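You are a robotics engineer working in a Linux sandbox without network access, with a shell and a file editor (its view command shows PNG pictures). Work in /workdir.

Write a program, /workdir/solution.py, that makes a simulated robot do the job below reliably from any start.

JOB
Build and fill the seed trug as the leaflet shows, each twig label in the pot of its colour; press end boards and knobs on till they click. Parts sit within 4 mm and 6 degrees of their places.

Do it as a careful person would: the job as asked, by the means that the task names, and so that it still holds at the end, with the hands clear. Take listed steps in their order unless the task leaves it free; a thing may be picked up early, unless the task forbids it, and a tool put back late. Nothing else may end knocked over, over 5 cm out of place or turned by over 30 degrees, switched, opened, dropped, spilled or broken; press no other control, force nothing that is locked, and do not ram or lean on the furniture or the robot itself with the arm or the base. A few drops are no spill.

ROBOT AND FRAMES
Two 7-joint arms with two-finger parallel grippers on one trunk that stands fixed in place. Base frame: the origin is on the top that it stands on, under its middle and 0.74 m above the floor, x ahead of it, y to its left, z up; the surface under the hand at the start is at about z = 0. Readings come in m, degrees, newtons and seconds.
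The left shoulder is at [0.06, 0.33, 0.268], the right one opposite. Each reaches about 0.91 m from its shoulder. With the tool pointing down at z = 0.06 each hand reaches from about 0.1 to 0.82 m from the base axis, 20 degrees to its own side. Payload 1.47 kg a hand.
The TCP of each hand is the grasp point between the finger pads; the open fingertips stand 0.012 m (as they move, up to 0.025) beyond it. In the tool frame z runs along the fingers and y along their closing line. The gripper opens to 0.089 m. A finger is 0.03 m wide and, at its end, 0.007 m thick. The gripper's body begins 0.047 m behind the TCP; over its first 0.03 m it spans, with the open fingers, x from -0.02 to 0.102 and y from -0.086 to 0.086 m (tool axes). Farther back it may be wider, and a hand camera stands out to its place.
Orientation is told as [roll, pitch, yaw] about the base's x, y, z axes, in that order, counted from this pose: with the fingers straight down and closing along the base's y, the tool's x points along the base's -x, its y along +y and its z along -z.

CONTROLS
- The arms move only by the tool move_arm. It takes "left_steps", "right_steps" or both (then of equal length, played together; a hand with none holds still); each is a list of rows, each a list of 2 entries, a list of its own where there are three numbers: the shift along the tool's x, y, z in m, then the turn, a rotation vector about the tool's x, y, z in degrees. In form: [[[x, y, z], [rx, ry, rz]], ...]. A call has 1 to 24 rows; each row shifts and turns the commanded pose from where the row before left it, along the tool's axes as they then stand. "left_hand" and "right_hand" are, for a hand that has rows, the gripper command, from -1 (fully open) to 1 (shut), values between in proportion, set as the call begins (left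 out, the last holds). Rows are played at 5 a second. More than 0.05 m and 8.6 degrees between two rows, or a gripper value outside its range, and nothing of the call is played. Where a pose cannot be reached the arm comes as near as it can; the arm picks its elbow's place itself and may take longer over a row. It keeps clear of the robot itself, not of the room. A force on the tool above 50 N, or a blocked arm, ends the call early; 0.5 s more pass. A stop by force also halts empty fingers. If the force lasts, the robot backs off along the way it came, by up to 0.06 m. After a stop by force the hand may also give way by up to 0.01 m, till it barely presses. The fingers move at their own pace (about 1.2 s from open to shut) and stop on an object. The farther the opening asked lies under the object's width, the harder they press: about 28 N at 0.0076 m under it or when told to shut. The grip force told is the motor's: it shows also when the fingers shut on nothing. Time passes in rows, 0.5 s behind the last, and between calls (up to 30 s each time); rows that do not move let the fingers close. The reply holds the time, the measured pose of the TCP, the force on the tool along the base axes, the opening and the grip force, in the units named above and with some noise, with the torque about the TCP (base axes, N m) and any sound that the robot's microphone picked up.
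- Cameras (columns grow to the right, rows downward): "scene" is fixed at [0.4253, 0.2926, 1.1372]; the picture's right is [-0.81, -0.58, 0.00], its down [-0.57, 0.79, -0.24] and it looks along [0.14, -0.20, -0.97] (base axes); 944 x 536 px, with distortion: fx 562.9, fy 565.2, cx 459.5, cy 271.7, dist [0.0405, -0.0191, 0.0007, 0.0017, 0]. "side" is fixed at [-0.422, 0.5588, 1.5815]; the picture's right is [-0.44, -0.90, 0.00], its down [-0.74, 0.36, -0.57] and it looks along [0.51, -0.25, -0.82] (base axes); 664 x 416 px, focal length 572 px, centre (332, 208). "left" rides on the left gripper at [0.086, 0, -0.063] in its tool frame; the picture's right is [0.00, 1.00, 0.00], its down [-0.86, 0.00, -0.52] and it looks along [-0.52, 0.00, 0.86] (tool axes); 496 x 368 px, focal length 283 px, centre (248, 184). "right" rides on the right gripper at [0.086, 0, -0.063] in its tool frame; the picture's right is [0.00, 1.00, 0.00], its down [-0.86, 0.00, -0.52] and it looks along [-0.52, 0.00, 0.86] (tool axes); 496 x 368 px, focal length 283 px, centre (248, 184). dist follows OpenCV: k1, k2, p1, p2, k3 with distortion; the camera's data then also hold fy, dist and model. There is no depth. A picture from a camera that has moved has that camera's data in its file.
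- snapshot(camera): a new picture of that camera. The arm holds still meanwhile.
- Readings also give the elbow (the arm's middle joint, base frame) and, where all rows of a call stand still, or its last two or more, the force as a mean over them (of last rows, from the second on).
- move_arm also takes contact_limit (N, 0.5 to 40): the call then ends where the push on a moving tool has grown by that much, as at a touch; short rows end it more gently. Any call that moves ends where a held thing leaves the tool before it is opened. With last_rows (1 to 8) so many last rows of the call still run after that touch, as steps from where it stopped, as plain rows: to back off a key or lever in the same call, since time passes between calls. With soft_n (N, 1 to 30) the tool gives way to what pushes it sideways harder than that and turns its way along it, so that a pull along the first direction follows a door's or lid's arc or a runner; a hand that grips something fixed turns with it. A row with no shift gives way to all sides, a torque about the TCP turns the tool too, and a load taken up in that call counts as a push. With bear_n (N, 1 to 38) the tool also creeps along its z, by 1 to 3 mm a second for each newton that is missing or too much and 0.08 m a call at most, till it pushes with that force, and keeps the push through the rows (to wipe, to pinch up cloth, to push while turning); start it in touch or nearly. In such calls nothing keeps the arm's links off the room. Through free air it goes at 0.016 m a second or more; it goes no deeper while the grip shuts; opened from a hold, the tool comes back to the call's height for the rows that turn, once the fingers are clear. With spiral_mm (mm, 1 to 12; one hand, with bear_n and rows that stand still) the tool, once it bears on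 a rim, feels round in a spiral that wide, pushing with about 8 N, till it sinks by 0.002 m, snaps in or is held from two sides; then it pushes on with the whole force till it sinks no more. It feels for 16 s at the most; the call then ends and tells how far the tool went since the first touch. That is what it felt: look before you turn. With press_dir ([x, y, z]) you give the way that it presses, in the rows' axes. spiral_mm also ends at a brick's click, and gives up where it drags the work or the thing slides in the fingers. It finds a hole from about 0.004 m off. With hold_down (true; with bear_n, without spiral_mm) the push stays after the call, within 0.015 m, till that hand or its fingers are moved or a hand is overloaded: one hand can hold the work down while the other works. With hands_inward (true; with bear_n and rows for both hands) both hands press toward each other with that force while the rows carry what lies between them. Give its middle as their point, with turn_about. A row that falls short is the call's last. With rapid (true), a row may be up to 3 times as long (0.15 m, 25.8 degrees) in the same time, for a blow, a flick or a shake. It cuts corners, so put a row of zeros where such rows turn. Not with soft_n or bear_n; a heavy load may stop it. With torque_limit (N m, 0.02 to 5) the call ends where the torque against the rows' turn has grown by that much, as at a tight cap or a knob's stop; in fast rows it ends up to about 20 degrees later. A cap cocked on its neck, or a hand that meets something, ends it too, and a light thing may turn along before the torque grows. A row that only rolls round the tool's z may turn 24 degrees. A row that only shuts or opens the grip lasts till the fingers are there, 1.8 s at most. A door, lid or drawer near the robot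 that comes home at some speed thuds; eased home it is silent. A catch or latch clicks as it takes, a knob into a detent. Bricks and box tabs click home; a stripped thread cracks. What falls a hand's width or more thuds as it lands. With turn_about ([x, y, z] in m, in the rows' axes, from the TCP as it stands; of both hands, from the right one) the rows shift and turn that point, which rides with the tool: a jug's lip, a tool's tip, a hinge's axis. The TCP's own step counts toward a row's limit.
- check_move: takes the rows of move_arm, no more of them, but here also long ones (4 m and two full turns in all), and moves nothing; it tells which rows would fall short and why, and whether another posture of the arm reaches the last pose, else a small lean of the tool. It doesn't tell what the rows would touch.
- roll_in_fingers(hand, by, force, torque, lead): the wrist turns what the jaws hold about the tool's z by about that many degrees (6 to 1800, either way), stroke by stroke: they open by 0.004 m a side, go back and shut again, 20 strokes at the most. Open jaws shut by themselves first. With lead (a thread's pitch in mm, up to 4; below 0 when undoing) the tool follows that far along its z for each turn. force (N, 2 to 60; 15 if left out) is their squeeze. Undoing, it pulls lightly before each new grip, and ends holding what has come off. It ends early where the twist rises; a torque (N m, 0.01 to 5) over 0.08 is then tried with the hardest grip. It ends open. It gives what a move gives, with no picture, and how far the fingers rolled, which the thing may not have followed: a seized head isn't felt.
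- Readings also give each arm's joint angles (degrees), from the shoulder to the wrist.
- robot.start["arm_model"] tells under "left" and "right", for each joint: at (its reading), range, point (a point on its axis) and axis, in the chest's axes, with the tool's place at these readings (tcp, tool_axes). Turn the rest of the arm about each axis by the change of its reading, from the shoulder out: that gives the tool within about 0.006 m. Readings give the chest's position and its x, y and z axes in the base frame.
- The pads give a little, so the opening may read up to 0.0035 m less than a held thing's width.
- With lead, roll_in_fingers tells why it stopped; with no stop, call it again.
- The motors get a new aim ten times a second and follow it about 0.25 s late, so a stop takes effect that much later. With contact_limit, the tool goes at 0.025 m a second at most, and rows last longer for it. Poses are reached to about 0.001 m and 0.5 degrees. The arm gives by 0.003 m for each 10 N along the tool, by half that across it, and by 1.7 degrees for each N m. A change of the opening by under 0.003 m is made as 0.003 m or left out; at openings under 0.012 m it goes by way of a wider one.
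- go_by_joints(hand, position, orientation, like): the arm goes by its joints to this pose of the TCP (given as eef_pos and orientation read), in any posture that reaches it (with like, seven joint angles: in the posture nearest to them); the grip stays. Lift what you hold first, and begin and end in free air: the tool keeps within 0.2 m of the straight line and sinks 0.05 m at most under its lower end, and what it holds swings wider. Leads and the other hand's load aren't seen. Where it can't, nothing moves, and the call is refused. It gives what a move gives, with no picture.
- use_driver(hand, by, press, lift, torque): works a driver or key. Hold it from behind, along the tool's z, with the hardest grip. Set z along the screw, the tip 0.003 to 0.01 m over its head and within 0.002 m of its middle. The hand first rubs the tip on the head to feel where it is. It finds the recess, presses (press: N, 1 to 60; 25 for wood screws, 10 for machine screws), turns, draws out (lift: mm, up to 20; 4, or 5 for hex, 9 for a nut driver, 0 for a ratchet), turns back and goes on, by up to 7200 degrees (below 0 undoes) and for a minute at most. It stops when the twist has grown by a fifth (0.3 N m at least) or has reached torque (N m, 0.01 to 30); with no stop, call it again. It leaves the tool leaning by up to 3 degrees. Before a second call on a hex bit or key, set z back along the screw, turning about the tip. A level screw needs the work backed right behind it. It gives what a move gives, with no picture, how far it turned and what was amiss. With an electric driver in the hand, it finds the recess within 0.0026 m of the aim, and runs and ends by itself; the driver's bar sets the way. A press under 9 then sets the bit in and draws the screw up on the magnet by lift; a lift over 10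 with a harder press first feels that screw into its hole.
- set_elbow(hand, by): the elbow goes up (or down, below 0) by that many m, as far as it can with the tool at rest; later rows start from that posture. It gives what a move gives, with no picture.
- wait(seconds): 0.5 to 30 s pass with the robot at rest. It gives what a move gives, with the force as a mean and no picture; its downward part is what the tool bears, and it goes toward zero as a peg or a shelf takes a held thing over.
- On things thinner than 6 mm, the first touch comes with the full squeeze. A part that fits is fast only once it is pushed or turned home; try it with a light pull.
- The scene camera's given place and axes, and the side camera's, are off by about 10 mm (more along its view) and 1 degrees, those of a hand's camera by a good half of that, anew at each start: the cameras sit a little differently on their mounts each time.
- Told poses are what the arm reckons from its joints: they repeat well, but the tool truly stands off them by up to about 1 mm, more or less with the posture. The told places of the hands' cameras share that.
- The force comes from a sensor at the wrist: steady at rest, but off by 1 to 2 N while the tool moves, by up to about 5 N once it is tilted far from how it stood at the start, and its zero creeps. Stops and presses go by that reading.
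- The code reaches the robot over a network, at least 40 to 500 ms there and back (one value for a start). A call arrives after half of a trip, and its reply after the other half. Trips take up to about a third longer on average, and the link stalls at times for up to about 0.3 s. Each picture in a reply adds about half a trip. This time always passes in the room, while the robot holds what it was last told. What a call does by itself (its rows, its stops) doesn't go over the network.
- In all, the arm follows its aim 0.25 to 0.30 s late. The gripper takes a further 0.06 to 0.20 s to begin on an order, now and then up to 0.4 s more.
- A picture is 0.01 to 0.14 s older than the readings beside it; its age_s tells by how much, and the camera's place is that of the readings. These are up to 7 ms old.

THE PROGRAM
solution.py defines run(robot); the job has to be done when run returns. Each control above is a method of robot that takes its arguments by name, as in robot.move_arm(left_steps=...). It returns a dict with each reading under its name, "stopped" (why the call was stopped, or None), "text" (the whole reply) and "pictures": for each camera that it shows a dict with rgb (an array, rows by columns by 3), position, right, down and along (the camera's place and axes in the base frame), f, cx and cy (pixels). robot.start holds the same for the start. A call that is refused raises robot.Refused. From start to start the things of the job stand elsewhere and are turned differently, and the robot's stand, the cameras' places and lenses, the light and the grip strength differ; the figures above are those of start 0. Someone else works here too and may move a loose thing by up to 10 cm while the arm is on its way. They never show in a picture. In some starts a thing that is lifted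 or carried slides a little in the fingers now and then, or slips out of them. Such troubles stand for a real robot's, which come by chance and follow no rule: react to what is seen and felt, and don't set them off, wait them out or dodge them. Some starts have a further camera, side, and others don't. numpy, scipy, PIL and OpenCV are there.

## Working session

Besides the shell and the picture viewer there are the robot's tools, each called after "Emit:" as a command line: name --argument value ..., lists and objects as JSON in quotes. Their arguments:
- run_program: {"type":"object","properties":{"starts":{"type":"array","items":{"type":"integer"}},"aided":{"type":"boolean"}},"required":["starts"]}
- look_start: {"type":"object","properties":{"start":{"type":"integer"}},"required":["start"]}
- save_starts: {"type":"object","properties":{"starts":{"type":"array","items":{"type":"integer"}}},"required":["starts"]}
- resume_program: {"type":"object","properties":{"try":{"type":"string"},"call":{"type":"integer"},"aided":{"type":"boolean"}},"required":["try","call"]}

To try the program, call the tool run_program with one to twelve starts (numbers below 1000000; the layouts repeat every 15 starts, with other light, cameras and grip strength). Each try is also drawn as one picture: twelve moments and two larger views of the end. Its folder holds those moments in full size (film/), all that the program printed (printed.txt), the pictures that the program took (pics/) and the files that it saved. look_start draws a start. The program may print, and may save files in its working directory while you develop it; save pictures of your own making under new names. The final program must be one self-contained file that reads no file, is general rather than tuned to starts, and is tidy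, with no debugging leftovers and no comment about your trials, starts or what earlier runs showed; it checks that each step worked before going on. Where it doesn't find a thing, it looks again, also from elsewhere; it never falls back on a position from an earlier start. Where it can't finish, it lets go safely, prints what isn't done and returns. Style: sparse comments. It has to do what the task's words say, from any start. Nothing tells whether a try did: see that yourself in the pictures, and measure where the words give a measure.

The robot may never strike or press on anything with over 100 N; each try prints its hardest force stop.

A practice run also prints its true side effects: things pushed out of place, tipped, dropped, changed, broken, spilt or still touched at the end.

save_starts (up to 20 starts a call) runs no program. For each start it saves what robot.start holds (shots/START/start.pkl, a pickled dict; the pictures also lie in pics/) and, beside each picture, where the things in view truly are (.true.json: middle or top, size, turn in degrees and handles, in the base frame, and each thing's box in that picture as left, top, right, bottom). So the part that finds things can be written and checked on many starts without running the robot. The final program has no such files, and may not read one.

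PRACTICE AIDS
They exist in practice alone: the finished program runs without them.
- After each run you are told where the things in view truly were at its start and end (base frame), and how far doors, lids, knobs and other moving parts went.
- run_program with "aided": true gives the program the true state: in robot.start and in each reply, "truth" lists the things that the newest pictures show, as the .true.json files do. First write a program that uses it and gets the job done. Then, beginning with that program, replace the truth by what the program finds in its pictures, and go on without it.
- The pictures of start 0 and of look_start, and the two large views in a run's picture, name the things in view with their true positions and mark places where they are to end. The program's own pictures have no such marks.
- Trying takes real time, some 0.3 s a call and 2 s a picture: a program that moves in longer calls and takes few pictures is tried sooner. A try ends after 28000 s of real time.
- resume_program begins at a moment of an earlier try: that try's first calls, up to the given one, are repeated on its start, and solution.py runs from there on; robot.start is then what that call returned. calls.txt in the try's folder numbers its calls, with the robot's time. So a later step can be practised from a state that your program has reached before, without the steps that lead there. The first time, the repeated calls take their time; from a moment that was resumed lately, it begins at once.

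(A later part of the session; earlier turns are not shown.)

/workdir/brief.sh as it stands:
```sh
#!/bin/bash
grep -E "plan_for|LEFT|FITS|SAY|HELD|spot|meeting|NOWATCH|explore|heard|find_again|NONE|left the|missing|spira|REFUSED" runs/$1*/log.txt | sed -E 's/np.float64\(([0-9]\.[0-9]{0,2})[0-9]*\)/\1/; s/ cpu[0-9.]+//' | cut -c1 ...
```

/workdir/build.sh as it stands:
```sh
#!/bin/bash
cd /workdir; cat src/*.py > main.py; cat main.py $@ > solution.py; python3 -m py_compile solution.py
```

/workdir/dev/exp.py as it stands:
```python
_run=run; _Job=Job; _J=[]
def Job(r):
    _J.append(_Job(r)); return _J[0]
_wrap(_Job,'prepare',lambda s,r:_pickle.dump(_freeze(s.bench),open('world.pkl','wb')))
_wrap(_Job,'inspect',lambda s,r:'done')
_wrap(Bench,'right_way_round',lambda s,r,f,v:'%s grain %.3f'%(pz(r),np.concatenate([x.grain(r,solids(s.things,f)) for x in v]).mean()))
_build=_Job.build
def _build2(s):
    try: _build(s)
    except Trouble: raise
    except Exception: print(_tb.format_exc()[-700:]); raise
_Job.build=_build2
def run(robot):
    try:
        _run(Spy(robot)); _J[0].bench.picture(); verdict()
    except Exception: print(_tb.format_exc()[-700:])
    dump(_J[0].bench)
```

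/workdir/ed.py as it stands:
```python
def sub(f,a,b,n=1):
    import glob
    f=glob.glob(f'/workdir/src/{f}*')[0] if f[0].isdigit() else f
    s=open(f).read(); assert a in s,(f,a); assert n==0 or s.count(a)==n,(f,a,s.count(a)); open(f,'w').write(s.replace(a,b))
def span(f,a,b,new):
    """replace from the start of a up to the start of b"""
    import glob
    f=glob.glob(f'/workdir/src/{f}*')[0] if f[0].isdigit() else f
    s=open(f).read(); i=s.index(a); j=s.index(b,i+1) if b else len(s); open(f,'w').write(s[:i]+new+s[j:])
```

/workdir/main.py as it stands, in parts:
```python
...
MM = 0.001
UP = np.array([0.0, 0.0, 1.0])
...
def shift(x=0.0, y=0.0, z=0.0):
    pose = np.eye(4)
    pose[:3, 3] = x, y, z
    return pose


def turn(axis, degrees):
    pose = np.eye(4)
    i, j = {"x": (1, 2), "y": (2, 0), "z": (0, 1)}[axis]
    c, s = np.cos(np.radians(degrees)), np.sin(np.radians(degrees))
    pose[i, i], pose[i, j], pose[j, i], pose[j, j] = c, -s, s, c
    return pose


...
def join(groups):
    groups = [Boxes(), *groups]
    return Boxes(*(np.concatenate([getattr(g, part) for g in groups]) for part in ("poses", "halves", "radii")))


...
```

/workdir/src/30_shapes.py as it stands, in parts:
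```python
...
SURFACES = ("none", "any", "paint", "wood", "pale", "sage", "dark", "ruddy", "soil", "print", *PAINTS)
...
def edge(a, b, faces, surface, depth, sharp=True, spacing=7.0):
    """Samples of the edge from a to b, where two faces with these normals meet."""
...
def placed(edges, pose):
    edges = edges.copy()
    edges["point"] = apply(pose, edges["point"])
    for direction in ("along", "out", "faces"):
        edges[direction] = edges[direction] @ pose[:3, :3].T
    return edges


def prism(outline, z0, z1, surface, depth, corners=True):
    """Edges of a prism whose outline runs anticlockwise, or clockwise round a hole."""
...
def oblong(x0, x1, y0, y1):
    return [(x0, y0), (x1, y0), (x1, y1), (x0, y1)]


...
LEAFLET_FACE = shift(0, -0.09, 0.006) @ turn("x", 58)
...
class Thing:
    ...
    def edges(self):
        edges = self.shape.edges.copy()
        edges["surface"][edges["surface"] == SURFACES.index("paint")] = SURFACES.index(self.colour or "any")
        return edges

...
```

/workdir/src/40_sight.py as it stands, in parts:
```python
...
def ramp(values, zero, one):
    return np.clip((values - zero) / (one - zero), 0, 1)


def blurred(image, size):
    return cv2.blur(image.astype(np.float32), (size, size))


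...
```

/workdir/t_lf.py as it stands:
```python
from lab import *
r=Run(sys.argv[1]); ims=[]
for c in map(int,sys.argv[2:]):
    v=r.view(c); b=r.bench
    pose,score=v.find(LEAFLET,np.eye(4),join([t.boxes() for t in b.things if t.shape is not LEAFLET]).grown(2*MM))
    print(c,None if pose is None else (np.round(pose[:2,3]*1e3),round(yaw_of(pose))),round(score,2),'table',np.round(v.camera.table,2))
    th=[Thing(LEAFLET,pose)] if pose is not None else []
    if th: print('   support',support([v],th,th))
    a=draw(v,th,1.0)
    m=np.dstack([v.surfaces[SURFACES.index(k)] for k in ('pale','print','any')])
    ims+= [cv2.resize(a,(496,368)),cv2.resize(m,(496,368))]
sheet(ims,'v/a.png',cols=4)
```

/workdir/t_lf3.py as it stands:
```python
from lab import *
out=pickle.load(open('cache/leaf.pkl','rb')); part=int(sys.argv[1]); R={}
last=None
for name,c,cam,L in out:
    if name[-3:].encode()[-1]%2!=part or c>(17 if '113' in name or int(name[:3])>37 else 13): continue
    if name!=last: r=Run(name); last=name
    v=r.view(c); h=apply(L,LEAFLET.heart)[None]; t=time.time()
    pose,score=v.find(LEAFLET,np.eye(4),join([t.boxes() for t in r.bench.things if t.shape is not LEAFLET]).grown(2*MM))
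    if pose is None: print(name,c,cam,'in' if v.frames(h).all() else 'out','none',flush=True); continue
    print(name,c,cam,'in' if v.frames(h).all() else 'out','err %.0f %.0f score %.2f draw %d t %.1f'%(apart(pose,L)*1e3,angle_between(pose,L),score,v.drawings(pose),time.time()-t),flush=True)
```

```bash
cd /workdir && python3 - <<'E'
R=[l.split() for l in open('/tmp/a.txt')]
seen=set(); F=[]
for r in R:
    if r[2]!='scene' and r[0] not in seen: seen.add(r[0]); F.append(r)
print(len(F))
for r in sorted(F,key=lambda r:float(r[8]) if r[4]=='err' else -1)[:8]: print(' '.join(r))
print()
for r in sorted([r for r in R if r[2]=='scene'],key=lambda r:float(r[8]) if r[4]=='err' else -1)[:6]: print(' '.join(r))
E
cat src/80_job.py
```

```text
74
039_start116 11 right in err 220 6 score 0.38 draw 1 t 1.0
030_start48 11 right in err 3 0 score 0.51 draw 11 t 0.9
038_start88 11 left in err 10 2 score 0.51 draw 12 t 0.9
035_start68 11 left in err 4 3 score 0.53 draw 12 t 0.8
036_start77 11 right in err 14 0 score 0.54 draw 11 t 0.8
030_start50 9 left in err 8 0 score 0.55 draw 12 t 0.9
039_start102 9 right in err 7 2 score 0.55 draw 12 t 0.8
039_start104 11 right in err 3 1 score 0.55 draw 12 t 0.9

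038_start76 7 scene in err 32 0 score 0.55 draw 12 t 0.9
039_start100 7 scene in err 9 1 score 0.56 draw 12 t 0.9
031_start10 7 scene in err 36 1 score 0.57 draw 12 t 0.9
032_start10 7 scene in err 33 0 score 0.57 draw 12 t 1.0
038_start88 7 scene in err 4 1 score 0.57 draw 12 t 0.8
036_start84 7 scene in err 28 0 score 0.58 draw 12 t 0.9
# ---------------------------------------------------------------- the job

GATES = {END: [0.019], SLAT: [0.042], PLATE: [0.125, 0.026], POT: [0.032], LABEL: [0.043], HANDLE: [0.028],
         KNOB: [0.016]}
BOARDS = (END, SLAT, HANDLE)
SEATED = {END: 0.004, SLAT: 0.003, PLATE: 0.003, POT: 0.004, LABEL: 0.008, HANDLE: 0.003, KNOB: 0.005}


class Awkward(Trouble):
    """A part cannot be put in as it is held."""


class Place:
    """Where a part is to go: a seat in the frame of what will carry it, or a pose on the table."""

    def __init__(self, shape, carrier, seat, colour=""):
        self.shape, self.carrier, self.seat, self.colour = shape, carrier, seat, colour
        self.gates = GATES[shape] if carrier else [0.015]
        self.thing = None
        self.snaps = self.loose = bool(carrier) and carrier.shape is FLOOR and shape in PUSHES

    def __str__(self):
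        return f"{self.colour} {self.shape.name}".strip()

    @property
    def pose(self):
        return self.carrier.pose @ self.seat if self.carrier else self.seat

    def fits(self, thing, leeway=1.0):
        pose = nearest_turn(self.pose, thing.shape, thing.pose)
        off = np.linalg.norm(apply(pose, thing.shape.heart) - apply(thing.pose, thing.shape.heart))
        leeway *= 1.6 if thing.shape is LABEL else 1.0
        return off < 0.0035 * leeway and angle_between(pose, thing.pose) < 5 * leeway


def leaflet_steps(floor, pots):
    return [*[Place(END, floor, flat(x, 0, 0.014, 90)) for x in (-0.105, 0.105)],
            *[Place(SLAT, floor, shift(0, y, 0.0155)) for y in (0.0702, -0.0702)],
            Place(PLATE, floor, shift(z=0.032)),
            *[Place(POT, floor, shift(x * MM, y * MM, 0.014), colour) for colour, (x, y) in POT_PLACES.items()],
            *[Place(LABEL, pots[colour], shift(z=0.012), colour) for colour in POT_PLACES],
            Place(HANDLE, floor, shift(z=0.126)),
            *[Place(KNOB, floor, shift(x, 0, 0.138)) for x in (-0.105, 0.105)]]


class Job:
    def __init__(self, robot):
        self.bench = Bench(robot)
        self.steps = []

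    def prepare(self):
        self.bench.survey()
        self.steps = leaflet_steps(self.bench.all_of(FLOOR)[0], {pot.colour: pot for pot in self.bench.all_of(POT)})

    # ------------------------------------------------------------ planning

    def resting_places(self, thing, *further):
        """Places at which a part can be put down for a while, the handiest first."""
        bench, shape = self.bench, thing.shape
        yield from (Place(shape, rack, seat) for rack, seat in bench.free_seats(shape))
        for hand in bench.hands:
            if not hand.held:
                hand.park()
        spots, bare = bench.picture().bare_table()
        obstacles = bench.clutter(thing)
        for rest in [rest for rest in RESTS[shape] if shape is not PLATE or not rest[2, 3]] + list(further):
            yaws = range(0, 360, 30) if shape.repeat or lean_of(rest) > 1 else [0]
            poses = np.array([flat(*spot, yaw) @ rest for spot in spots[bare > 0.035][::23] for yaw in yaws])
            points = shape.edges["point"][:60] @ poses[:, :3, :3].transpose(0, 2, 1) + poses[:, None, :3, 3]
            cells = np.rint((points[..., :2] - spots[0, :2]) / 0.005).astype(int) @ [1, len(np.unique(spots[:, 0]))]
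            margin = bare[cells.clip(0, len(bare) - 1)].min(1)
            poses, margin = poses[margin > 0.015], margin[margin > 0.015]
            reach = np.min([np.linalg.norm(poses[:, :2, 3] - hand.arm.shoulder[:2], axis=1) for hand in bench.hands], 0)
            costs = (abs(reach - 0.5) + 0.2 * np.linalg.norm(poses[:, :3, 3] - thing.pose[:3, 3], axis=1)
                     - 3 * np.minimum(margin, 0.06) + 0.05 * CHANCE.random(len(poses)))
            for pose in poses[np.argsort(costs)[:60]]:
                if gaps_at(shape.boxes, pose, obstacles, 0.02)[0] > 0.012:
                    yield Place(shape, None, pose)

    def access(self, thing, pose=None, elbow=0.008):
        """How a thing can be left at a pose, or taken where it is."""
        obstacles = self.bench.obstacles(thing)
        if pose is not None:
            return Access(thing, pose, obstacles, False, elbow)
        access = Access(thing, thing.pose, obstacles, True, elbow)
        if has_fallen(thing.pose) or access.open_to(self.bench.hands):
            return access
        return Access(thing, thing.pose, obstacles, True, elbow, flipped=True)

    def stopover(self, source, target):
        """A plan that brings a thing to where it is handier for the target, or more upright; and that place."""
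        hands, thing = self.bench.hands, source.thing
        if source.open_to(hands):
            onward = [grasp for grasp in source.grasps if any(target.stands(hand, grasp) for hand in hands)]
            for stop in self.resting_places(thing):
                plan = best_plan(hands, source, self.access(thing, stop.pose))
                if plan and (lean_of(thing.pose) - 45 > lean_of(stop.pose) > 45 or best_plan(
                        hands, Access(thing, stop.pose, target.obstacles, True, target.elbow), target, onward)):
                    return plan, stop
        return None

    def plan_for(self, things, place):
        """The best plan to bring one of the things to the place, or else to a stopover, and where it leads; or None.

        A board that has fallen over is taken up anyhow, for the other hand to take it over.
        """
        hands = self.bench.hands
        for elbow in (0.008, 0.002):
            pairs = [(self.access(thing, None, elbow), self.access(thing, place.pose, elbow)) for thing in things]
            plan = cheapest(best_plan(hands, *pair) for pair in pairs) or cheapest(
                best_plan(hands, source, source) for source, _ in pairs
                if place.shape in BOARDS and has_fallen(source.thing.pose))
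            move = (plan, place) if plan else next(filter(None, (self.stopover(*pair) for pair in pairs)), None)
            if move:
                return move
        return None

    def meeting(self, giver, place):
        """A posture in which a hand can hold its part out to the other hand, and the other's plan; or None."""
        thing, obstacles, taker = giver.held, self.bench.obstacles(giver.held), giver.other
        leans = [turn("x", roll) for roll in (0, 25, -25, 45, -45)] + [turn("y", pitch) for pitch in (40, -40, 90, -90)]
        poses = np.array([flat(x, y, z, yaw) @ lean for x in (0.4, 0.5, 0.6) for y in (-0.1, 0, 0.1)
                          for z in (0.22, 0.3) for yaw in range(0, 360, 15) for lean in leans])
        tools, tool = poses @ inverse(giver.grip), giver.tool_boxes()
        joints, fine = giver.arm.solve(tools)
        poses, tools, joints = poses[fine], tools[fine], joints[fine]
        gaps = np.min([room(tool, tools, obstacles), giver.arm_room(joints, obstacles),
                       giver.robot_room(joints, tool, taker.body(taker.parked))], 0)
        facing = tools[:, 1, 2] * np.sign(taker.arm.shoulder[1])
        costs = giver.dislike(joints) - facing + CHANCE.random(len(poses))
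        target, found = self.access(thing, place.pose), []
        firm = GRASPS[thing.shape] + [grasp for grasp in FALLEN_GRASPS[thing.shape] if grasp.firm]
        onward = [grasp for grasp in firm if target.stands(taker, grasp)]
        for k in [k for k in np.argsort(costs) if gaps[k] > 0.04][:200]:
            source = Access(thing, poses[k], obstacles + giver.body(joints[k]).grown(0.015), True)
            plan = best_plan([taker], source, target if onward else source, onward or GRASPS[thing.shape])
            if plan:
                found.append((joints[k], plan))
            if len(found) == 12:
                break
        return min(found, key=lambda meeting: meeting[1].cost, default=None)

    def stand_for(self, hand, place):
        """Where the hand has to be to leave its part at the place as it holds it now, broadside to the other hand."""
        def cost(stand):
            broadside = abs(stand.tool[:2, 1] @ unit((hand.other.arm.shoulder * [0, 1, 0] - stand.tool[:3, 3] / 2)[:2]))
            return stand.cost + abs(stand.joints - hand.joints).max() / 400 - 0.8 * broadside

        for elbow, grace in ((0.008, 0.0), (0.003, 0.002)):
            access = Access(hand.held, place.pose, self.bench.obstacles(hand.held), False, elbow, grace)
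            stands = access.stands(hand, hand.grasp_as_held())
            if stands:
                return min(stands, key=cost)
        return None

    # ------------------------------------------------------------ taking

    def confirm(self, hand, thing):
        """Makes sure by the hand's own camera that the thing is where the hand is heading."""
        bench, believed = self.bench, thing.pose
        view = bench.picture(hand)
        if thing is hand.other.held:
            hand.other.sight_load([view, bench.picture(hand.other)])
        elif thing not in bench.notice([view]) or not bench.place_by_sight(thing, [view], NUDGED):
            bench.lose(thing)
        if bench.lost or apart(thing.pose, believed) > 0.006 or angle_between(thing.pose, believed) > 8:
            raise Trouble(f"the {thing} is not where it was")

    def reach_down(self, hand, thing, grasp, stand):
        """Comes down on a thing, with a look from above and another from just over it; returns the tool's goal."""
        def goal(height=0.0):
            return raised(nearest_turn(thing.pose, thing.shape, stand.part) @ grasp.entry, height, stand.up)

        hand.prepare_fingers(grasp.wide)
        hand.approach(stand)
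        self.confirm(hand, thing)
        top = (thing.boxes().corners() @ stand.up).max()
        tips = (finger_boxes(grasp.wide).at(goal()).corners() @ stand.up).min()
        over = np.clip(top + 0.008 - tips, 0.008, stand.rise * 0.8)
        way = straight(hand.pose, goal(stand.rise * 0.9), 0.01)
        touched = hand.follow(way + straight(way[-1], goal(over), 0.005), contact_limit=4)
        if not touched:
            self.confirm(hand, thing)
            way = straight(hand.pose, goal(over * 0.8), 0.005)
            touched = hand.follow(way + straight(way[-1], goal(), 0.003), contact_limit=3)
        if not hand.is_at(goal(), 0.002 if touched and not has_fallen(thing.pose) else 0.005):
            hand.failed.append(stand.joints_above)
            raise Trouble(f"the fingers did not get to the {thing}")
        return goal()

    def pick(self, plan):
        """Takes a thing from where it rests, or out of the other hand."""
        hand, thing, grasp, giver = plan.hand, plan.thing, plan.grasp, plan.hand.other
        hand.arrive(self.reach_down(hand, thing, grasp, plan.take), 0.0013)
        if grasp.lean:
            # The higher finger only just gets down to the part, so the lower one is set on the table.
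            hand.glide(raised(hand.pose, -0.004), MM, contact_limit=3)
        hand.set_opening(0.0)
        if abs(hand.opening - grasp.width + MM) > 0.004:
            hand.set_opening(grasp.wide)
            hand.failed.append(plan.take.joints_above)
            if thing is not giver.held:
                self.bench.lose(thing)
            raise Trouble(f"the fingers missed the {thing}")
        thing.move(nearest_turn(thing.pose, thing.shape, plan.take.part))
        hand.take(thing, grasp)
        if thing is giver.held:
            giver.held = None
            giver.set_opening(giver.grasp.wide)
            giver.glide(giver.pose @ shift(z=-0.04), 0.008, contact_limit=5)
        hand.withdraw()
        self.sight_held(hand)

    def regrasp(self, hand, place):
        """Hands a part that is held awkwardly over to the other hand, or else puts it down to be taken anew."""
        meeting = hand.held.shape in BOARDS and hand.grasp not in GRASPS[hand.held.shape] and self.meeting(hand, place)
        if meeting:
            hand.travel(meeting[0])
            self.pick(meeting[1])
        else:
            self.set_down(hand)

    # ------------------------------------------------------------ putting

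    def post_watcher(self, hand, place, stand):
        """Brings the other hand's camera to where it sees the held part go in; returns the hands that see it."""
        thing, bench = hand.held, self.bench
        poses = [raised(stand.part, height) for height in place.gates]
        points = np.concatenate([apply(pose, thing.shape.edges["point"][:60]) for pose in poses])
        others = hand.body() + hand.body(stand.joints)
        screen = hand.body(hand.arm.solve(raised(stand.tool, place.gates[-1]), stand.joints)[0])

        def broadside(lenses):
            sight = unit(lenses[:, :3, 3] - points.mean(0))
            return 0.15 + abs(sight @ stand.tool[:3, 1])

        watcher = bench.go_to_look(bench.viewpoints(hand.other, points, (0.17, 0.22, 0.28, 0.36), (20, 32, 45, 58),
                                                    broadside, [thing], others, screen))
        return [watcher, hand] if watcher else [hand]

    def sight_held(self, hand, eyes=None, carrier=None):
        """Measures how the part sits in the fingers, and where it is against what is to carry it."""
        thing, bench = hand.held, self.bench
        views = [bench.picture(one) for one in eyes or [hand]]
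        if carrier and carrier not in bench.notice(views):
            bench.lose(carrier)
            raise Trouble(f"the {carrier} is not where it was")
        hand.sight_load(views)
        if carrier:
            fit(views, {thing: hand.grip_slack(), carrier: NUDGED}, bench.things, (2.5, 1.5), axes={thing: hand.pose})
            hand.grip = inverse(hand.pose) @ thing.pose
        return views

    def tool_for(self, hand, place, height=0.0):
        thing = hand.held
        return nearest_turn(raised(place.pose, height), thing.shape, thing.pose) @ inverse(hand.grip)

    def line_up(self, hand, place, gate, eyes):
        """Brings the held part by sight to a height right over its seat."""
        for _ in range(4):
            self.sight_held(hand, eyes, place.carrier)
            goal = self.tool_for(hand, place, gate)
            aside = np.linalg.norm((goal - hand.pose)[:2, 3]) + angle_between(hand.pose, goal) / 600
            off = np.hypot(aside, (goal - hand.pose)[2, 3])
            if aside > 0.012:
                raise Trouble(f"the {hand.held} is no longer over its place")
            if off > 0.0012:
                level = raised(goal, max(hand.pose[2, 3] - goal[2, 3], 0) * 0.8)
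                way = straight(hand.pose, level, 0.005) if off > 0.01 else [hand.pose]
                hand.follow(way + straight(way[-1], goal, 0.005), contact_limit=6)
            if off < 0.004:
                break

    def height(self, hand, place):
        return hand.held.pose[2, 3] - place.pose[2, 3]

    def lower(self, hand, place, height, enough):
        """Lowers the held part to a height over its seat, feeling round for the way in if it catches."""
        for catches in range(3):
            way = self.height(hand, place) - height
            goal = raised(hand.pose, -way) if catches else self.tool_for(hand, place, height)
            hand.glide(goal, 0.002 if way < 0.05 else 0.004, contact_limit=5)
            if self.height(hand, place) > enough and catches < 2:
                hand.bear(9, spiral=3 * catches)
            if self.height(hand, place) <= enough:
                return True
        return False

    def insert(self, hand, place, eyes):
        gates = place.gates
        stages = [(gate, below, below + 0.004) for gate, below in zip(gates, gates[1:])]
        stages.append((gates[-1], -0.003, SEATED[place.shape]))
        for _ in range(3):
            for gate, below, enough in stages:
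                if self.height(hand, place) > gate - 0.004:
                    self.line_up(hand, place, gate, eyes)
                if not self.lower(hand, place, below, enough):
                    break
            else:
                return
            hand.glide(raised(hand.pose, gate + 0.002 - self.height(hand, place)), 0.005)
        raise Awkward(f"the {hand.held} does not go in")

    def press(self, hand, forces):
        """Bears down ever harder till there is a click, unless the hand slides off."""
        clicks, start = self.bench.clicks, hand.pose
        for force in forces:
            if self.bench.clicks == clicks and np.linalg.norm((hand.pose - start)[:2, 3]) < 0.004:
                hand.bear(force)

    def check(self, place, views, leeway=1.0):
        """Looks whether a part that was let go sits in its place, from further sides while there is doubt."""
        bench, thing = self.bench, place.thing
        slack = {thing: SETTLED, **({place.carrier: NUDGED} if place.carrier else {})}
        for heights, enough in ((None, 0.45), ((30, 45), 0.4), ((60, 75), 0.3)):
            if heights:
                with contextlib.suppress(Barred):
                    views = [*views, bench.look_at(outline_points(thing), (0.2, 0.26, 0.34), heights, but=[thing])]
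            thing.move(nearest_turn(place.pose, thing.shape, thing.pose))
            fit(views, slack, bench.things, (6, 4, 2.5, 1.5))
            shows = support(views, [thing], bench.things)[0] > enough and not bench.seems_perched(thing, views)
            if shows and place.fits(thing, leeway):
                return thing.move(nearest_turn(place.pose, thing.shape, thing.pose))
        place.thing = None
        if not shows:
            bench.lose(thing)
        raise Trouble(f"the {thing} does not sit right")

    def put(self, hand, place):
        thing, bench = hand.held, self.bench
        stand = self.stand_for(hand, place)
        if not stand:
            raise Awkward(f"the {thing} cannot be put in as it is held")
        hand.approach(stand)
        eyes = self.post_watcher(hand, place, stand)
        clicks = bench.clicks
        self.insert(hand, place, eyes)
        if place.snaps and bench.clicks == clicks and hand.grasp in GRASPS[thing.shape]:
            self.press(hand, (12, 17, 21, 25))
        hand.held, place.thing = None, thing
        thing.rest_on(place.carrier)
        thing.move(nearest_turn(place.pose, thing.shape, thing.pose))
        hand.set_opening(hand.grasp.loose)
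        place.loose = place.snaps and bench.clicks <= clicks
        hand.withdraw()
        self.check(place, [bench.picture(one) for one in eyes])

    def set_down(self, hand):
        """Puts the held part down anywhere, at worst just as it hangs in the fingers."""
        lowest = (hand.held.boxes() + finger_boxes(hand.grasp.loose).at(hand.pose)).bottom().min()
        for place in self.resting_places(hand.held, shift(*-hand.held.pose[:2, 3], 0.002 - lowest) @ hand.held.pose):
            if self.stand_for(hand, place):
                return self.put(hand, place)
        raise Trouble(f"no place to put the {hand.held} down")

    def touch(self, access, pushes):
        """Comes down on a part with shut fingertips; returns the hand, or None if there is no way."""
        plan = best_plan(self.bench.hands, access, access, pushes)
        if not plan:
            return None
        plan.hand.prepare_fingers(0.0)
        plan.hand.approach(plan.take)
        plan.hand.glide(raised(plan.take.tool, 0.008), 0.005, contact_limit=5)
        plan.hand.glide(raised(plan.take.tool, -0.006), 0.002, contact_limit=5)
        return plan.hand

    def push_home(self, place):
        """Presses on a part's top till it clicks."""
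        bench, thing, clicks = self.bench, place.thing, self.bench.clicks
        hand = self.touch(self.access(thing), PUSHES[thing.shape])
        if hand:
            self.press(hand, (14, 20, 26, 32, 38))
            hand.withdraw()
        place.loose = bench.clicks <= clicks
        if place.loose:
            self.check(place, [])
            raise Stuck(f"the {thing} did not click")

    def drag(self, thing):
        """Slides a part that cannot be taken where it lies to where it has more room."""
        bench, points = self.bench, apply(thing.pose, thing.shape.skin()[0])
        dots, clutter = Boxes([shift(*point) for point in points], 0 * points, 0 * points[:, 0]), bench.clutter(thing)

        def passing(boxes, way):
            return boxes.at([shift(*-way * part) for part in np.linspace(0, 1, 7)])

        def roominess(way):
            inward = ramp(np.linalg.norm((points + way - [0.5, 0, 0]) * [1, 1.3, 0], axis=1), 0.5, 0.35)
            return (dots.at(shift(*way)).gaps(clutter, 0.04) + 0.05 * inward).mean()

        least, pushes = min(dots.gaps(clutter).min(), 0) - MM, pushes_on(thing)
        ways = sorted(grid((-0.09, 0.1), (-0.09, 0.1), 0.01), key=roominess, reverse=True)
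        for way in [way for way in ways if dots.gaps(passing(clutter, way)).min() > least][:30:3]:
            access = Access(thing, thing.pose, passing(bench.obstacles(thing), way), True, 0.035)
            access.poses = access.poses[:1]
            hand = self.touch(access, pushes)
            if hand:
                return hand.bear(5, rows=hand.rows_through(straight(hand.pose, shift(*way) @ hand.pose, 0.008)))

    # ------------------------------------------------------------ the steps

    def recover(self, place):
        """Gets the hands into the clear and finds what has gone astray."""
        for hand in self.bench.hands:
            hand.withdraw()
        for thing in list(self.bench.lost):
            belongs = place.carrier and thing.shape is place.shape
            self.bench.locate(thing, [(place.carrier, place.seat)] if belongs else [])

    def advance(self, place, things):
        """Makes the next move toward having a part fast in its place."""
        holder = next((hand for hand in self.bench.hands if hand.held), None)
        if place.thing:
            self.push_home(place)
        elif holder:
            try:
                self.put(holder, place)
            except Awkward as trouble:
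                print(f"{place}: {trouble}")
                self.regrasp(holder, place)
        elif any(map(place.fits, things)):
            place.thing = next(filter(place.fits, things))
            place.thing.rest_on(place.carrier)
        elif move := self.plan_for(things, place):
            plan, stop = move
            self.pick(plan)
            if stop is not place:
                self.put(plan.hand, stop)
        else:
            thing = things[CHANCE.integers(len(things))]
            if has_fallen(thing.pose) or not (thing.carrier or self.access(thing).open_to(self.bench.hands)):
                self.drag(thing)
            self.bench.lose(thing)
            raise Stuck(f"no way to take the {thing}")

    def parts_for(self, place):
        done = [step.thing for step in self.steps]
        return [thing for thing in self.bench.things + self.bench.lost
                if thing.shape is place.shape and thing.colour == place.colour and thing not in done]

    def mount(self, place, things):
        """Gets one of the things into the place, whatever goes wrong on the way."""
        for thing in things:
            if has_fallen(thing.pose) and thing in self.bench.things:
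                self.bench.lose(thing)
        patience = 24
        while patience > 0:
            patience -= 1
            try:
                self.recover(place)
                self.advance(place, things)
            except Trouble as trouble:
                print(f"{place}: {trouble}")
                patience -= 6 * isinstance(trouble, Stuck)
            if place.thing and not place.loose:
                return
        raise Trouble(f"gave up on the {place}")

    def fetch_early(self):
        """Brings nearer what could not be reached past the half-built trug."""
        bench = self.bench
        for k, place in enumerate(self.steps):
            gone = [thing for step in self.steps[:k + 1] for thing in bench.all_of(step.shape)]
            later = join([bench.obstacles(*gone), *[step.shape.boxes.at(step.pose) for step in self.steps[:k]]])
            for thing in self.parts_for(place):
                if not Access(thing, thing.pose, later, True, 0.016).open_to(bench.hands):
                    move = self.stopover(self.access(thing), Access(thing, place.pose, later))
                    if move:
                        self.mount(move[1], [thing])

    def inspect(self):
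        """Looks the finished trug over from two sides."""
        bench, floor = self.bench, self.bench.all_of(FLOOR)[0]
        points, parts = outline_points(*floor.with_load()), floor.with_load()
        views = [bench.look_at(points, (0.27, 0.34, 0.42), (35, 45, 55), but=parts,
                               merit=lambda lenses: 1.2 + lenses[:, :3, 2] @ floor.pose[:3, 1] * side)
                 for side in (1, -1)]
        bench.notice(views)
        for place in self.steps:
            try:
                self.check(place, views, 2.0)
            except Trouble as trouble:
                print(f"{place}: {trouble}")

    def undone(self):
        return [place for place in self.steps if not place.thing or place.loose]

    def build(self):
        self.prepare()
        self.fetch_early()
        for _ in range(3):
            for place in self.undone():
                self.mount(place, self.parts_for(place))
            self.inspect()
            if not self.undone():
                break

    def finish(self):
        """Puts down what is still held and takes the hands away."""
        for hand in self.bench.hands:
            with contextlib.suppress(Trouble):
                if hand.held:
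                    self.set_down(hand)
        for hand in self.bench.hands * 2:
            with contextlib.suppress(Trouble):
                hand.park()


def run(robot):
    job = Job(robot)
    try:
        job.build()
    except Exception as trouble:
        print(f"Stopped: {trouble}.")
    job.finish()
    if not job.steps:
        print("Not done: no part of the trug is built.")
    elif job.undone():
        print("Not done: " + ", ".join(map(str, job.undone())) + ".")
    else:
        print("The trug is built and filled.")
```

```bash
cd /workdir && grep start116 /tmp/a.txt; python3 t_lf.py 039_start116 7 11 13; ./brief.sh 039_start116 | head -5
```

```text
039_start116 7 scene in err 28 0 score 0.63 draw 12 t 0.9
039_start116 11 right in err 220 6 score 0.38 draw 1 t 1.0
039_start116 13 right out err 811 172 score 0.21 draw 0 t 0.1
039_start116 15 right out err 677 7 score 0.42 draw 0 t 0.3
039_start116 17 right in err 9 0 score 0.51 draw 9 t 0.7
7 (array([424., 326.]), 0) 0.63 table [3.97 4.2  4.32]
   support (np.float64(0.4857142857142857), 210)
11 (array([567., 455.]), 6) 0.37 table [4.29 4.52 4.64]
   support (np.float64(0.25), 168)
13 (array([ 145., -461.]), 170) 0.19 table [4.29 4.52 4.64]
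   support (np.float64(0.19402985074626866), 67)
 11 take_stock missing ['leaflet']
 13 take_stock missing ['leaflet']
 15 take_stock missing ['leaflet']
 34 take_stock missing ['pot']
 34 take_stock missing ['pot']
```

View /workdir/v/a.png

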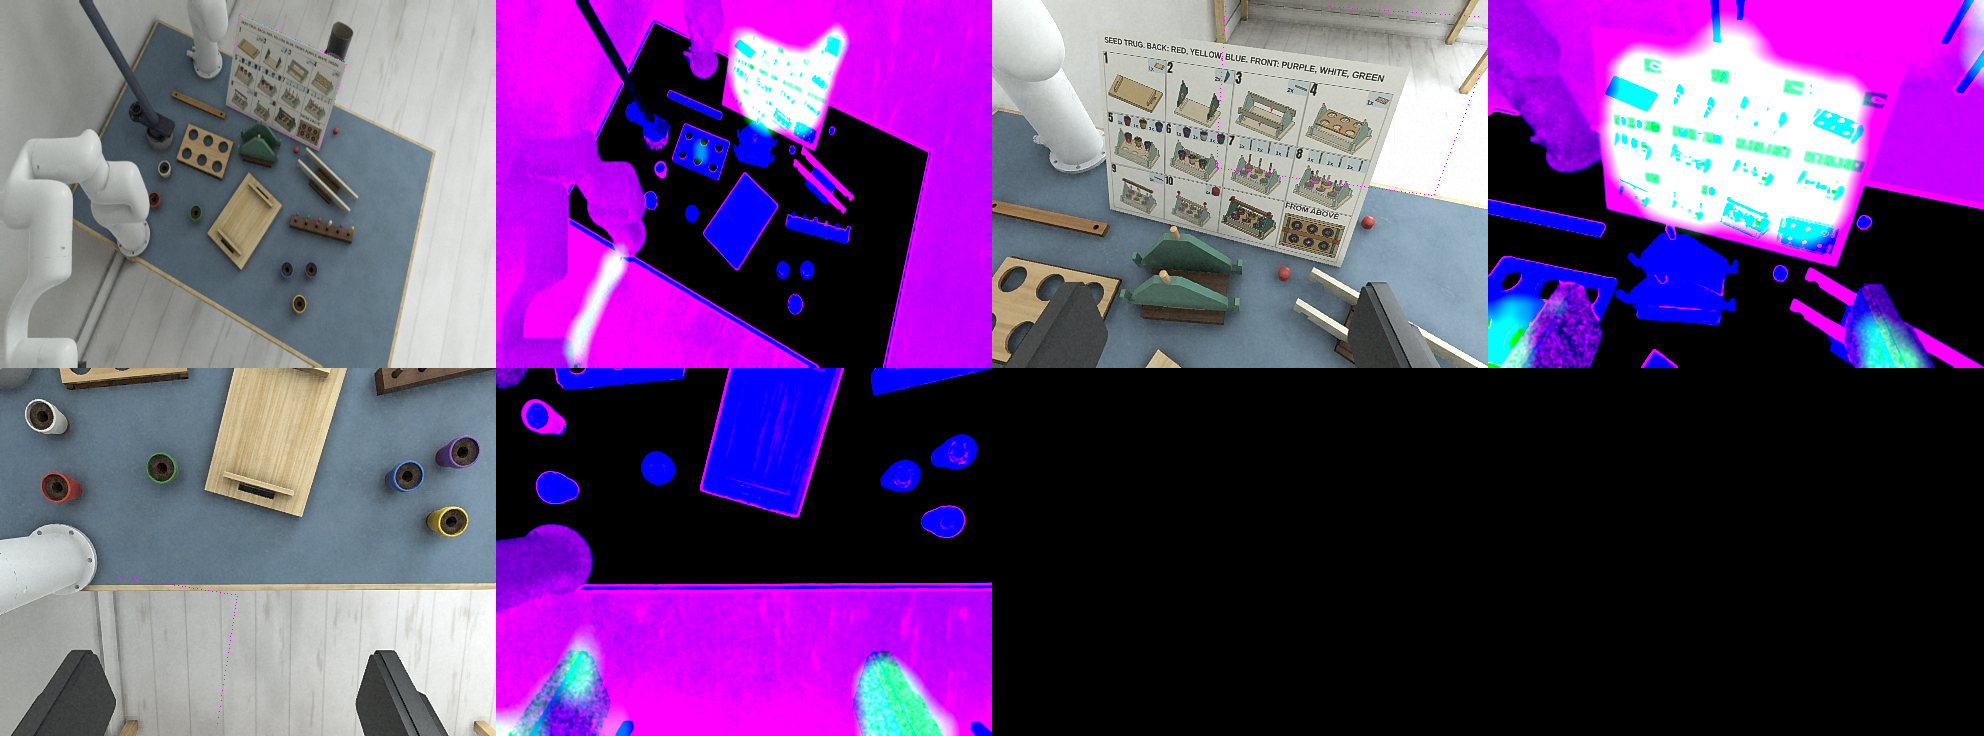

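```bash
cd /workdir && cp src_old7/30_shapes.py src_old7/40_sight.py src/ && python3 - <<'E'
from ed import sub
sub('30','''def both(edges):''','''def drawing(x, y):
    """Lines through a drawing on the leaflet, from its middle out to the paper on either side."""
    line = edge((28, -14, 0), (28, 14, 0), [UP, (0, 0, 0)], "print", 23, False, 4.0)
    line["out"] = 1, 0, 0
    return placed(np.concatenate([line, placed(line, turn("z", 180))]), LEAFLET_FACE @ shift(x * MM, y * MM))


def both(edges):''')
sub('30','''    "leaflet", [placed(prism(oblong(-212, 212, 0, 296), -2, 0, "pale", 7), LEAFLET_FACE)],''','''    "leaflet", [placed(prism(oblong(-212, 212, 0, 296), -2, 0, "pale", 7), LEAFLET_FACE),
                *[drawing(x, y) for x in (-153, -51, 51, 153) for y in (38, 122, 210)]],''')
sub('30','((0, -11, 131), "print")','((51, -25, 109), "print")')
sub('40','''        ink = (cv2.dilate(light, np.ones((7, 7))) - light > 0.5) & (cv2.dilate(pale, np.ones((7, 7))) > 0.5)
        printed = ramp(blurred(ink, 25), 0.03, 0.1) * ramp(blurred(other < 0.25, 25), 0.3, 0.15)
''','''        paper = cv2.morphologyEx(np.where(pale > 0.5, light, -9), cv2.MORPH_CLOSE, np.ones((45, 45)))
''')
sub('40','ramp(blurred(printed, 70), 0.5, 0.7)]','ramp(paper - blurred(light, 3), 0.1, 0.25)]')
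sub('40','''        keep &= (abs((sight * edges["along"]).sum(1)) < 0.95) & (edges["surface"] != SURFACES.index("soil"))''','''        keep &= (abs((sight * edges["along"]).sum(1)) < 0.95) & ~np.isin(edges["surface"], BLOTCHES)''')
sub('40','RESTING = np','BLOTCHES = [SURFACES.index("soil"), SURFACES.index("print")]\nRESTING = np')
E
grep -n "blurred" src/*.py | head; sed -n 96,125p src/30_shapes.py; ./build.sh dev/00_log.py dev/exp.py; python3 t_lf.py 039_start116 7 11 13; python3 t_lf.py 042_start113 7 11 13 17
```

```text
src/40_sight.py:21:def blurred(image, size):
src/40_sight.py:76:                  ramp(paper - blurred(light, 3), 0.1, 0.25)]
class Shape:
    """What a part looks like and what room it takes; the origin lies under its middle."""

    def __init__(self, name, edges, boxes, heart, repeat=180, solid=None):
        self.name, self.boxes, self.repeat = name, boxes, repeat
        self.solid = boxes if solid is None else solid
        self.heart, self.heart_surface = np.array(heart[0]) * MM, SURFACES.index(heart[1])
        edges = np.concatenate(edges)
        buried = self.solid.contain(edges["point"] + 0.7 * MM * edges["out"])
        self.edges = np.random.default_rng(0).permutation(edges[~buried])
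        self.radius = np.hypot(*self.edges["point"][:, :2].T).max()
        self.size = np.ptp(self.edges["point"], axis=0).max()

    def skin(self):
        """Points just inside its edges, and their surfaces."""
        edges = self.edges[self.edges["surface"] > 0][:100]
        return edges["point"] - edges["out"] * edges["depth"][:, None] / 2, edges["surface"]


POT_PLACES = {"red": (-66, 35), "yellow": (0, 35), "blue": (66, 35),
              "purple": (-66, -35), "white": (0, -35), "green": (66, -35)}

FLOOR = Shape(
    "floor",
    [prism(oblong(-125, 125, -84, 84), 0, 14, "wood", 8),
     both(prism(oblong(99.7, 110.3, -30.5, 30.5)[::-1], 0, 14, "none", 2, corners=False)),
     both(prism(oblong(89.3, 97.5, -57.7, 57.7), 14, 32, "none", 3))],
    block(-125, 125, -84, 84, 0, 14) + twice(block(89.3, 97.5, -57.7, 57.7, 14, 32)), ((0, 0, 14), "wood"))

STREAKS = np.array([(x, y, 14) for x in range(-70, 71, 4) for y in (-75, -63, -45, -30, -15, 19, 40, 49, 56, 69)]) * MM
7 (array([424., 325.]), -1) 0.63 table [3.97 4.2  4.32]
   support (np.float64(0.6333333333333333), 210)
11 (array([411., 293.]), 0) 0.47 table [4.29 4.52 4.64]
   support (np.float64(0.15865384615384615), 208)
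13 (array([ 370., -386.]), 0) 0.44 table [4.29 4.52 4.64]
   support (np.float64(0.30357142857142855), 168)
7 (array([ 589., -314.]), 179) 0.75 table [4.27 4.44 4.54]
   support (np.float64(0.7326732673267327), 202)
11 (array([ 596., -305.]), -179) 0.64 table [4.43 4.54 4.63]
   support (np.float64(0.39903846153846156), 208)
13 (array([ 598., -307.]), -180) 0.64 table [4.43 4.54 4.63]
   support (np.float64(0.6989247311827957), 93)
17 (array([509., 458.]), 1) 0.51 table [4.43 4.54 4.63]
   support (np.float64(0.03773584905660377), 106)
```

View /workdir/v/a.png

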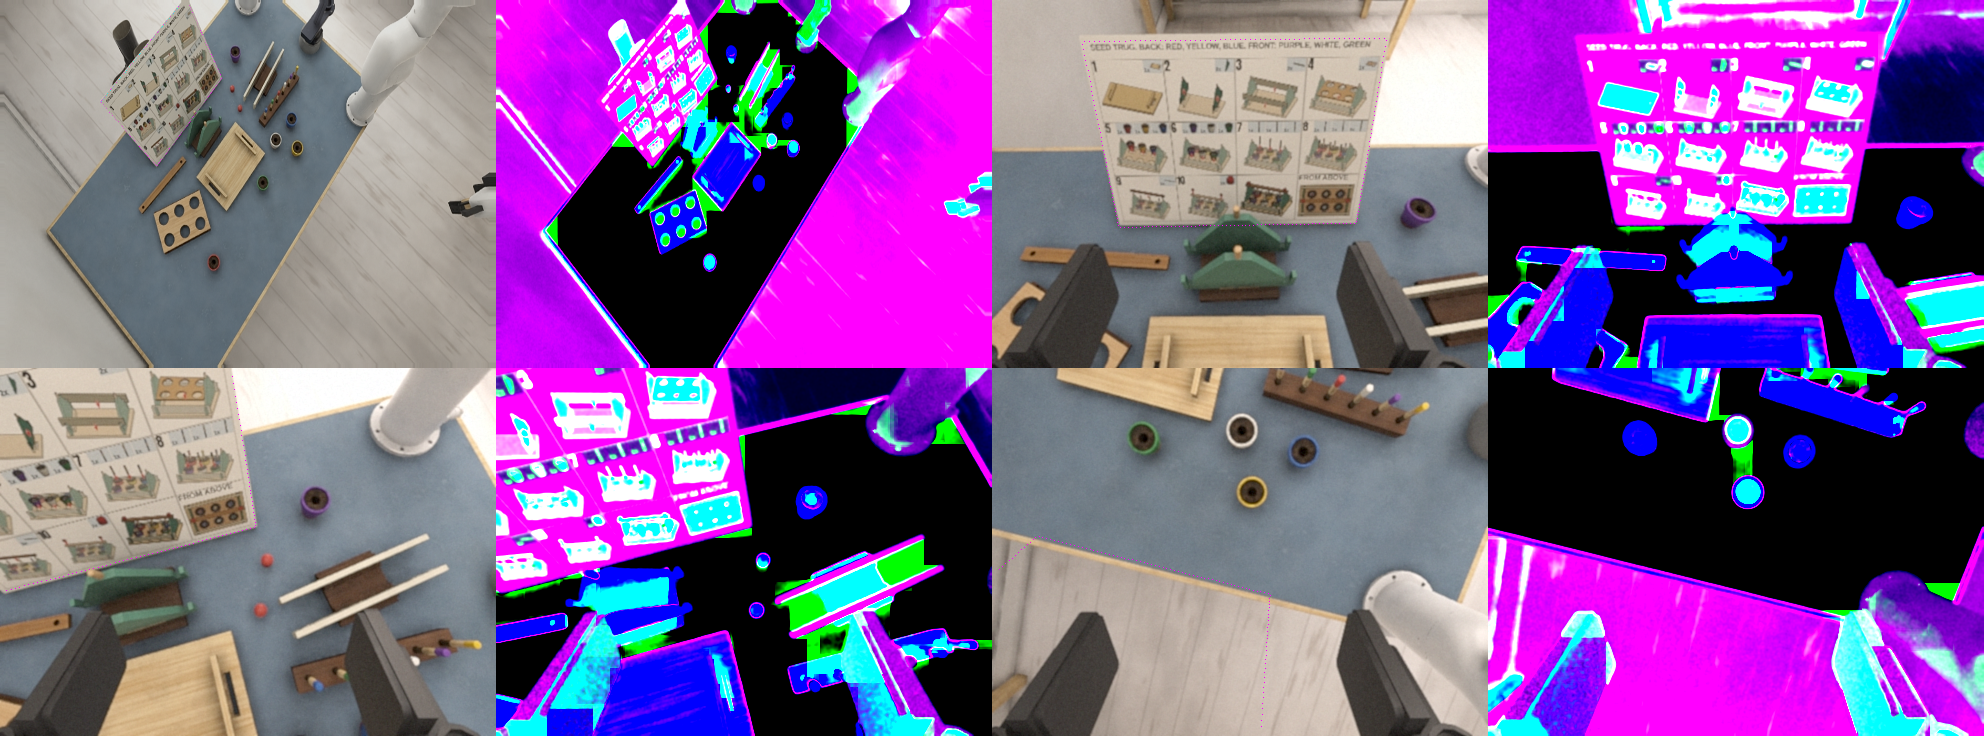

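```bash
cd /workdir && python3 - <<'E'
from ed import sub
sub('30','edge((28, -14, 0), (28, 14, 0),','edge((28, -14, 1), (28, 14, 1),')
sub('40','''def blurred(image, size):
    return cv2.blur(image.astype(np.float32), (size, size))


''','')
sub('40','blurred(light, 3)','light')
E
./build.sh dev/00_log.py dev/exp.py; sed -i 's/v.drawings(pose)/0/' t_lf3.py
export OMP_NUM_THREADS=1; timeout 570 python3 t_lf3.py 0 > /tmp/a0.txt & timeout 570 python3 t_lf3.py 1 > /tmp/a1.txt; wait; cat /tmp/a0.txt /tmp/a1.txt > /tmp/a.txt; wc -l /tmp/a.txt; cat > t_lf4.py <<'E'
R=[l.split() for l in open('/tmp/a.txt')]
G=[r for r in R if r[4]=='err' and float(r[5])<55 and float(r[6])<8]; B=[r for r in R if r not in G]
sc=lambda r:float(r[8]) if r[4]=='err' else -1
seen=set(); F=[]
for r in R:
    if r[2]!='scene' and r[0] not in seen: seen.add(r[0]); F.append(r)
for title,L in (('first hand',sorted(F,key=sc)[:6]),('scene',sorted([r for r in R if r[2]=='scene'],key=sc)[:5]),('bad',sorted(B,key=sc)[::-1][:8])):
    print(title)
    for r in L: print(' '.join(r))
print(len(G),len(B),max(float(r[-1]) for r in R if r[4]=='err'))
E
python3 t_lf4.py
```

```text
266 /tmp/a.txt
first hand
038_start88 11 left in err 16 1 score 0.67 draw 0 t 1.1
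039_start116 11 right in err 12 0 score 0.67 draw 0 t 1.1
030_start48 11 right in err 5 0 score 0.68 draw 0 t 1.0
031_start11 11 right in err 11 0 score 0.70 draw 0 t 1.1
038_start87 10 right in err 11 0 score 0.70 draw 0 t 0.9
039_start87 10 right in err 13 1 score 0.70 draw 0 t 1.0
scene
031_start10 7 scene in err 33 2 score 0.69 draw 0 t 2.0
038_start76 7 scene in err 20 0 score 0.69 draw 0 t 2.2
032_start10 7 scene in err 31 0 score 0.70 draw 0 t 2.0
036_start84 7 scene in err 29 1 score 0.70 draw 0 t 1.9
039_start100 7 scene in err 13 0 score 0.70 draw 0 t 2.2
bad
035_start61 13 left in err 19 9 score 0.45 draw 0 t 0.9
035_start62 13 left in err 17 8 score 0.41 draw 0 t 0.8
039_start96 14 left in err 49 16 score 0.40 draw 0 t 0.8
042_start109 13 left in err 15 8 score 0.38 draw 0 t 0.9
042_start112 12 left in err 95 3 score 0.37 draw 0 t 0.9
036_start82 13 left out err 776 180 score 0.37 draw 0 t 0.4
039_start97 12 left in err 96 3 score 0.36 draw 0 t 0.7
035_start67 13 left out err 772 180 score 0.36 draw 0 t 0.4
180 86 2.8
```

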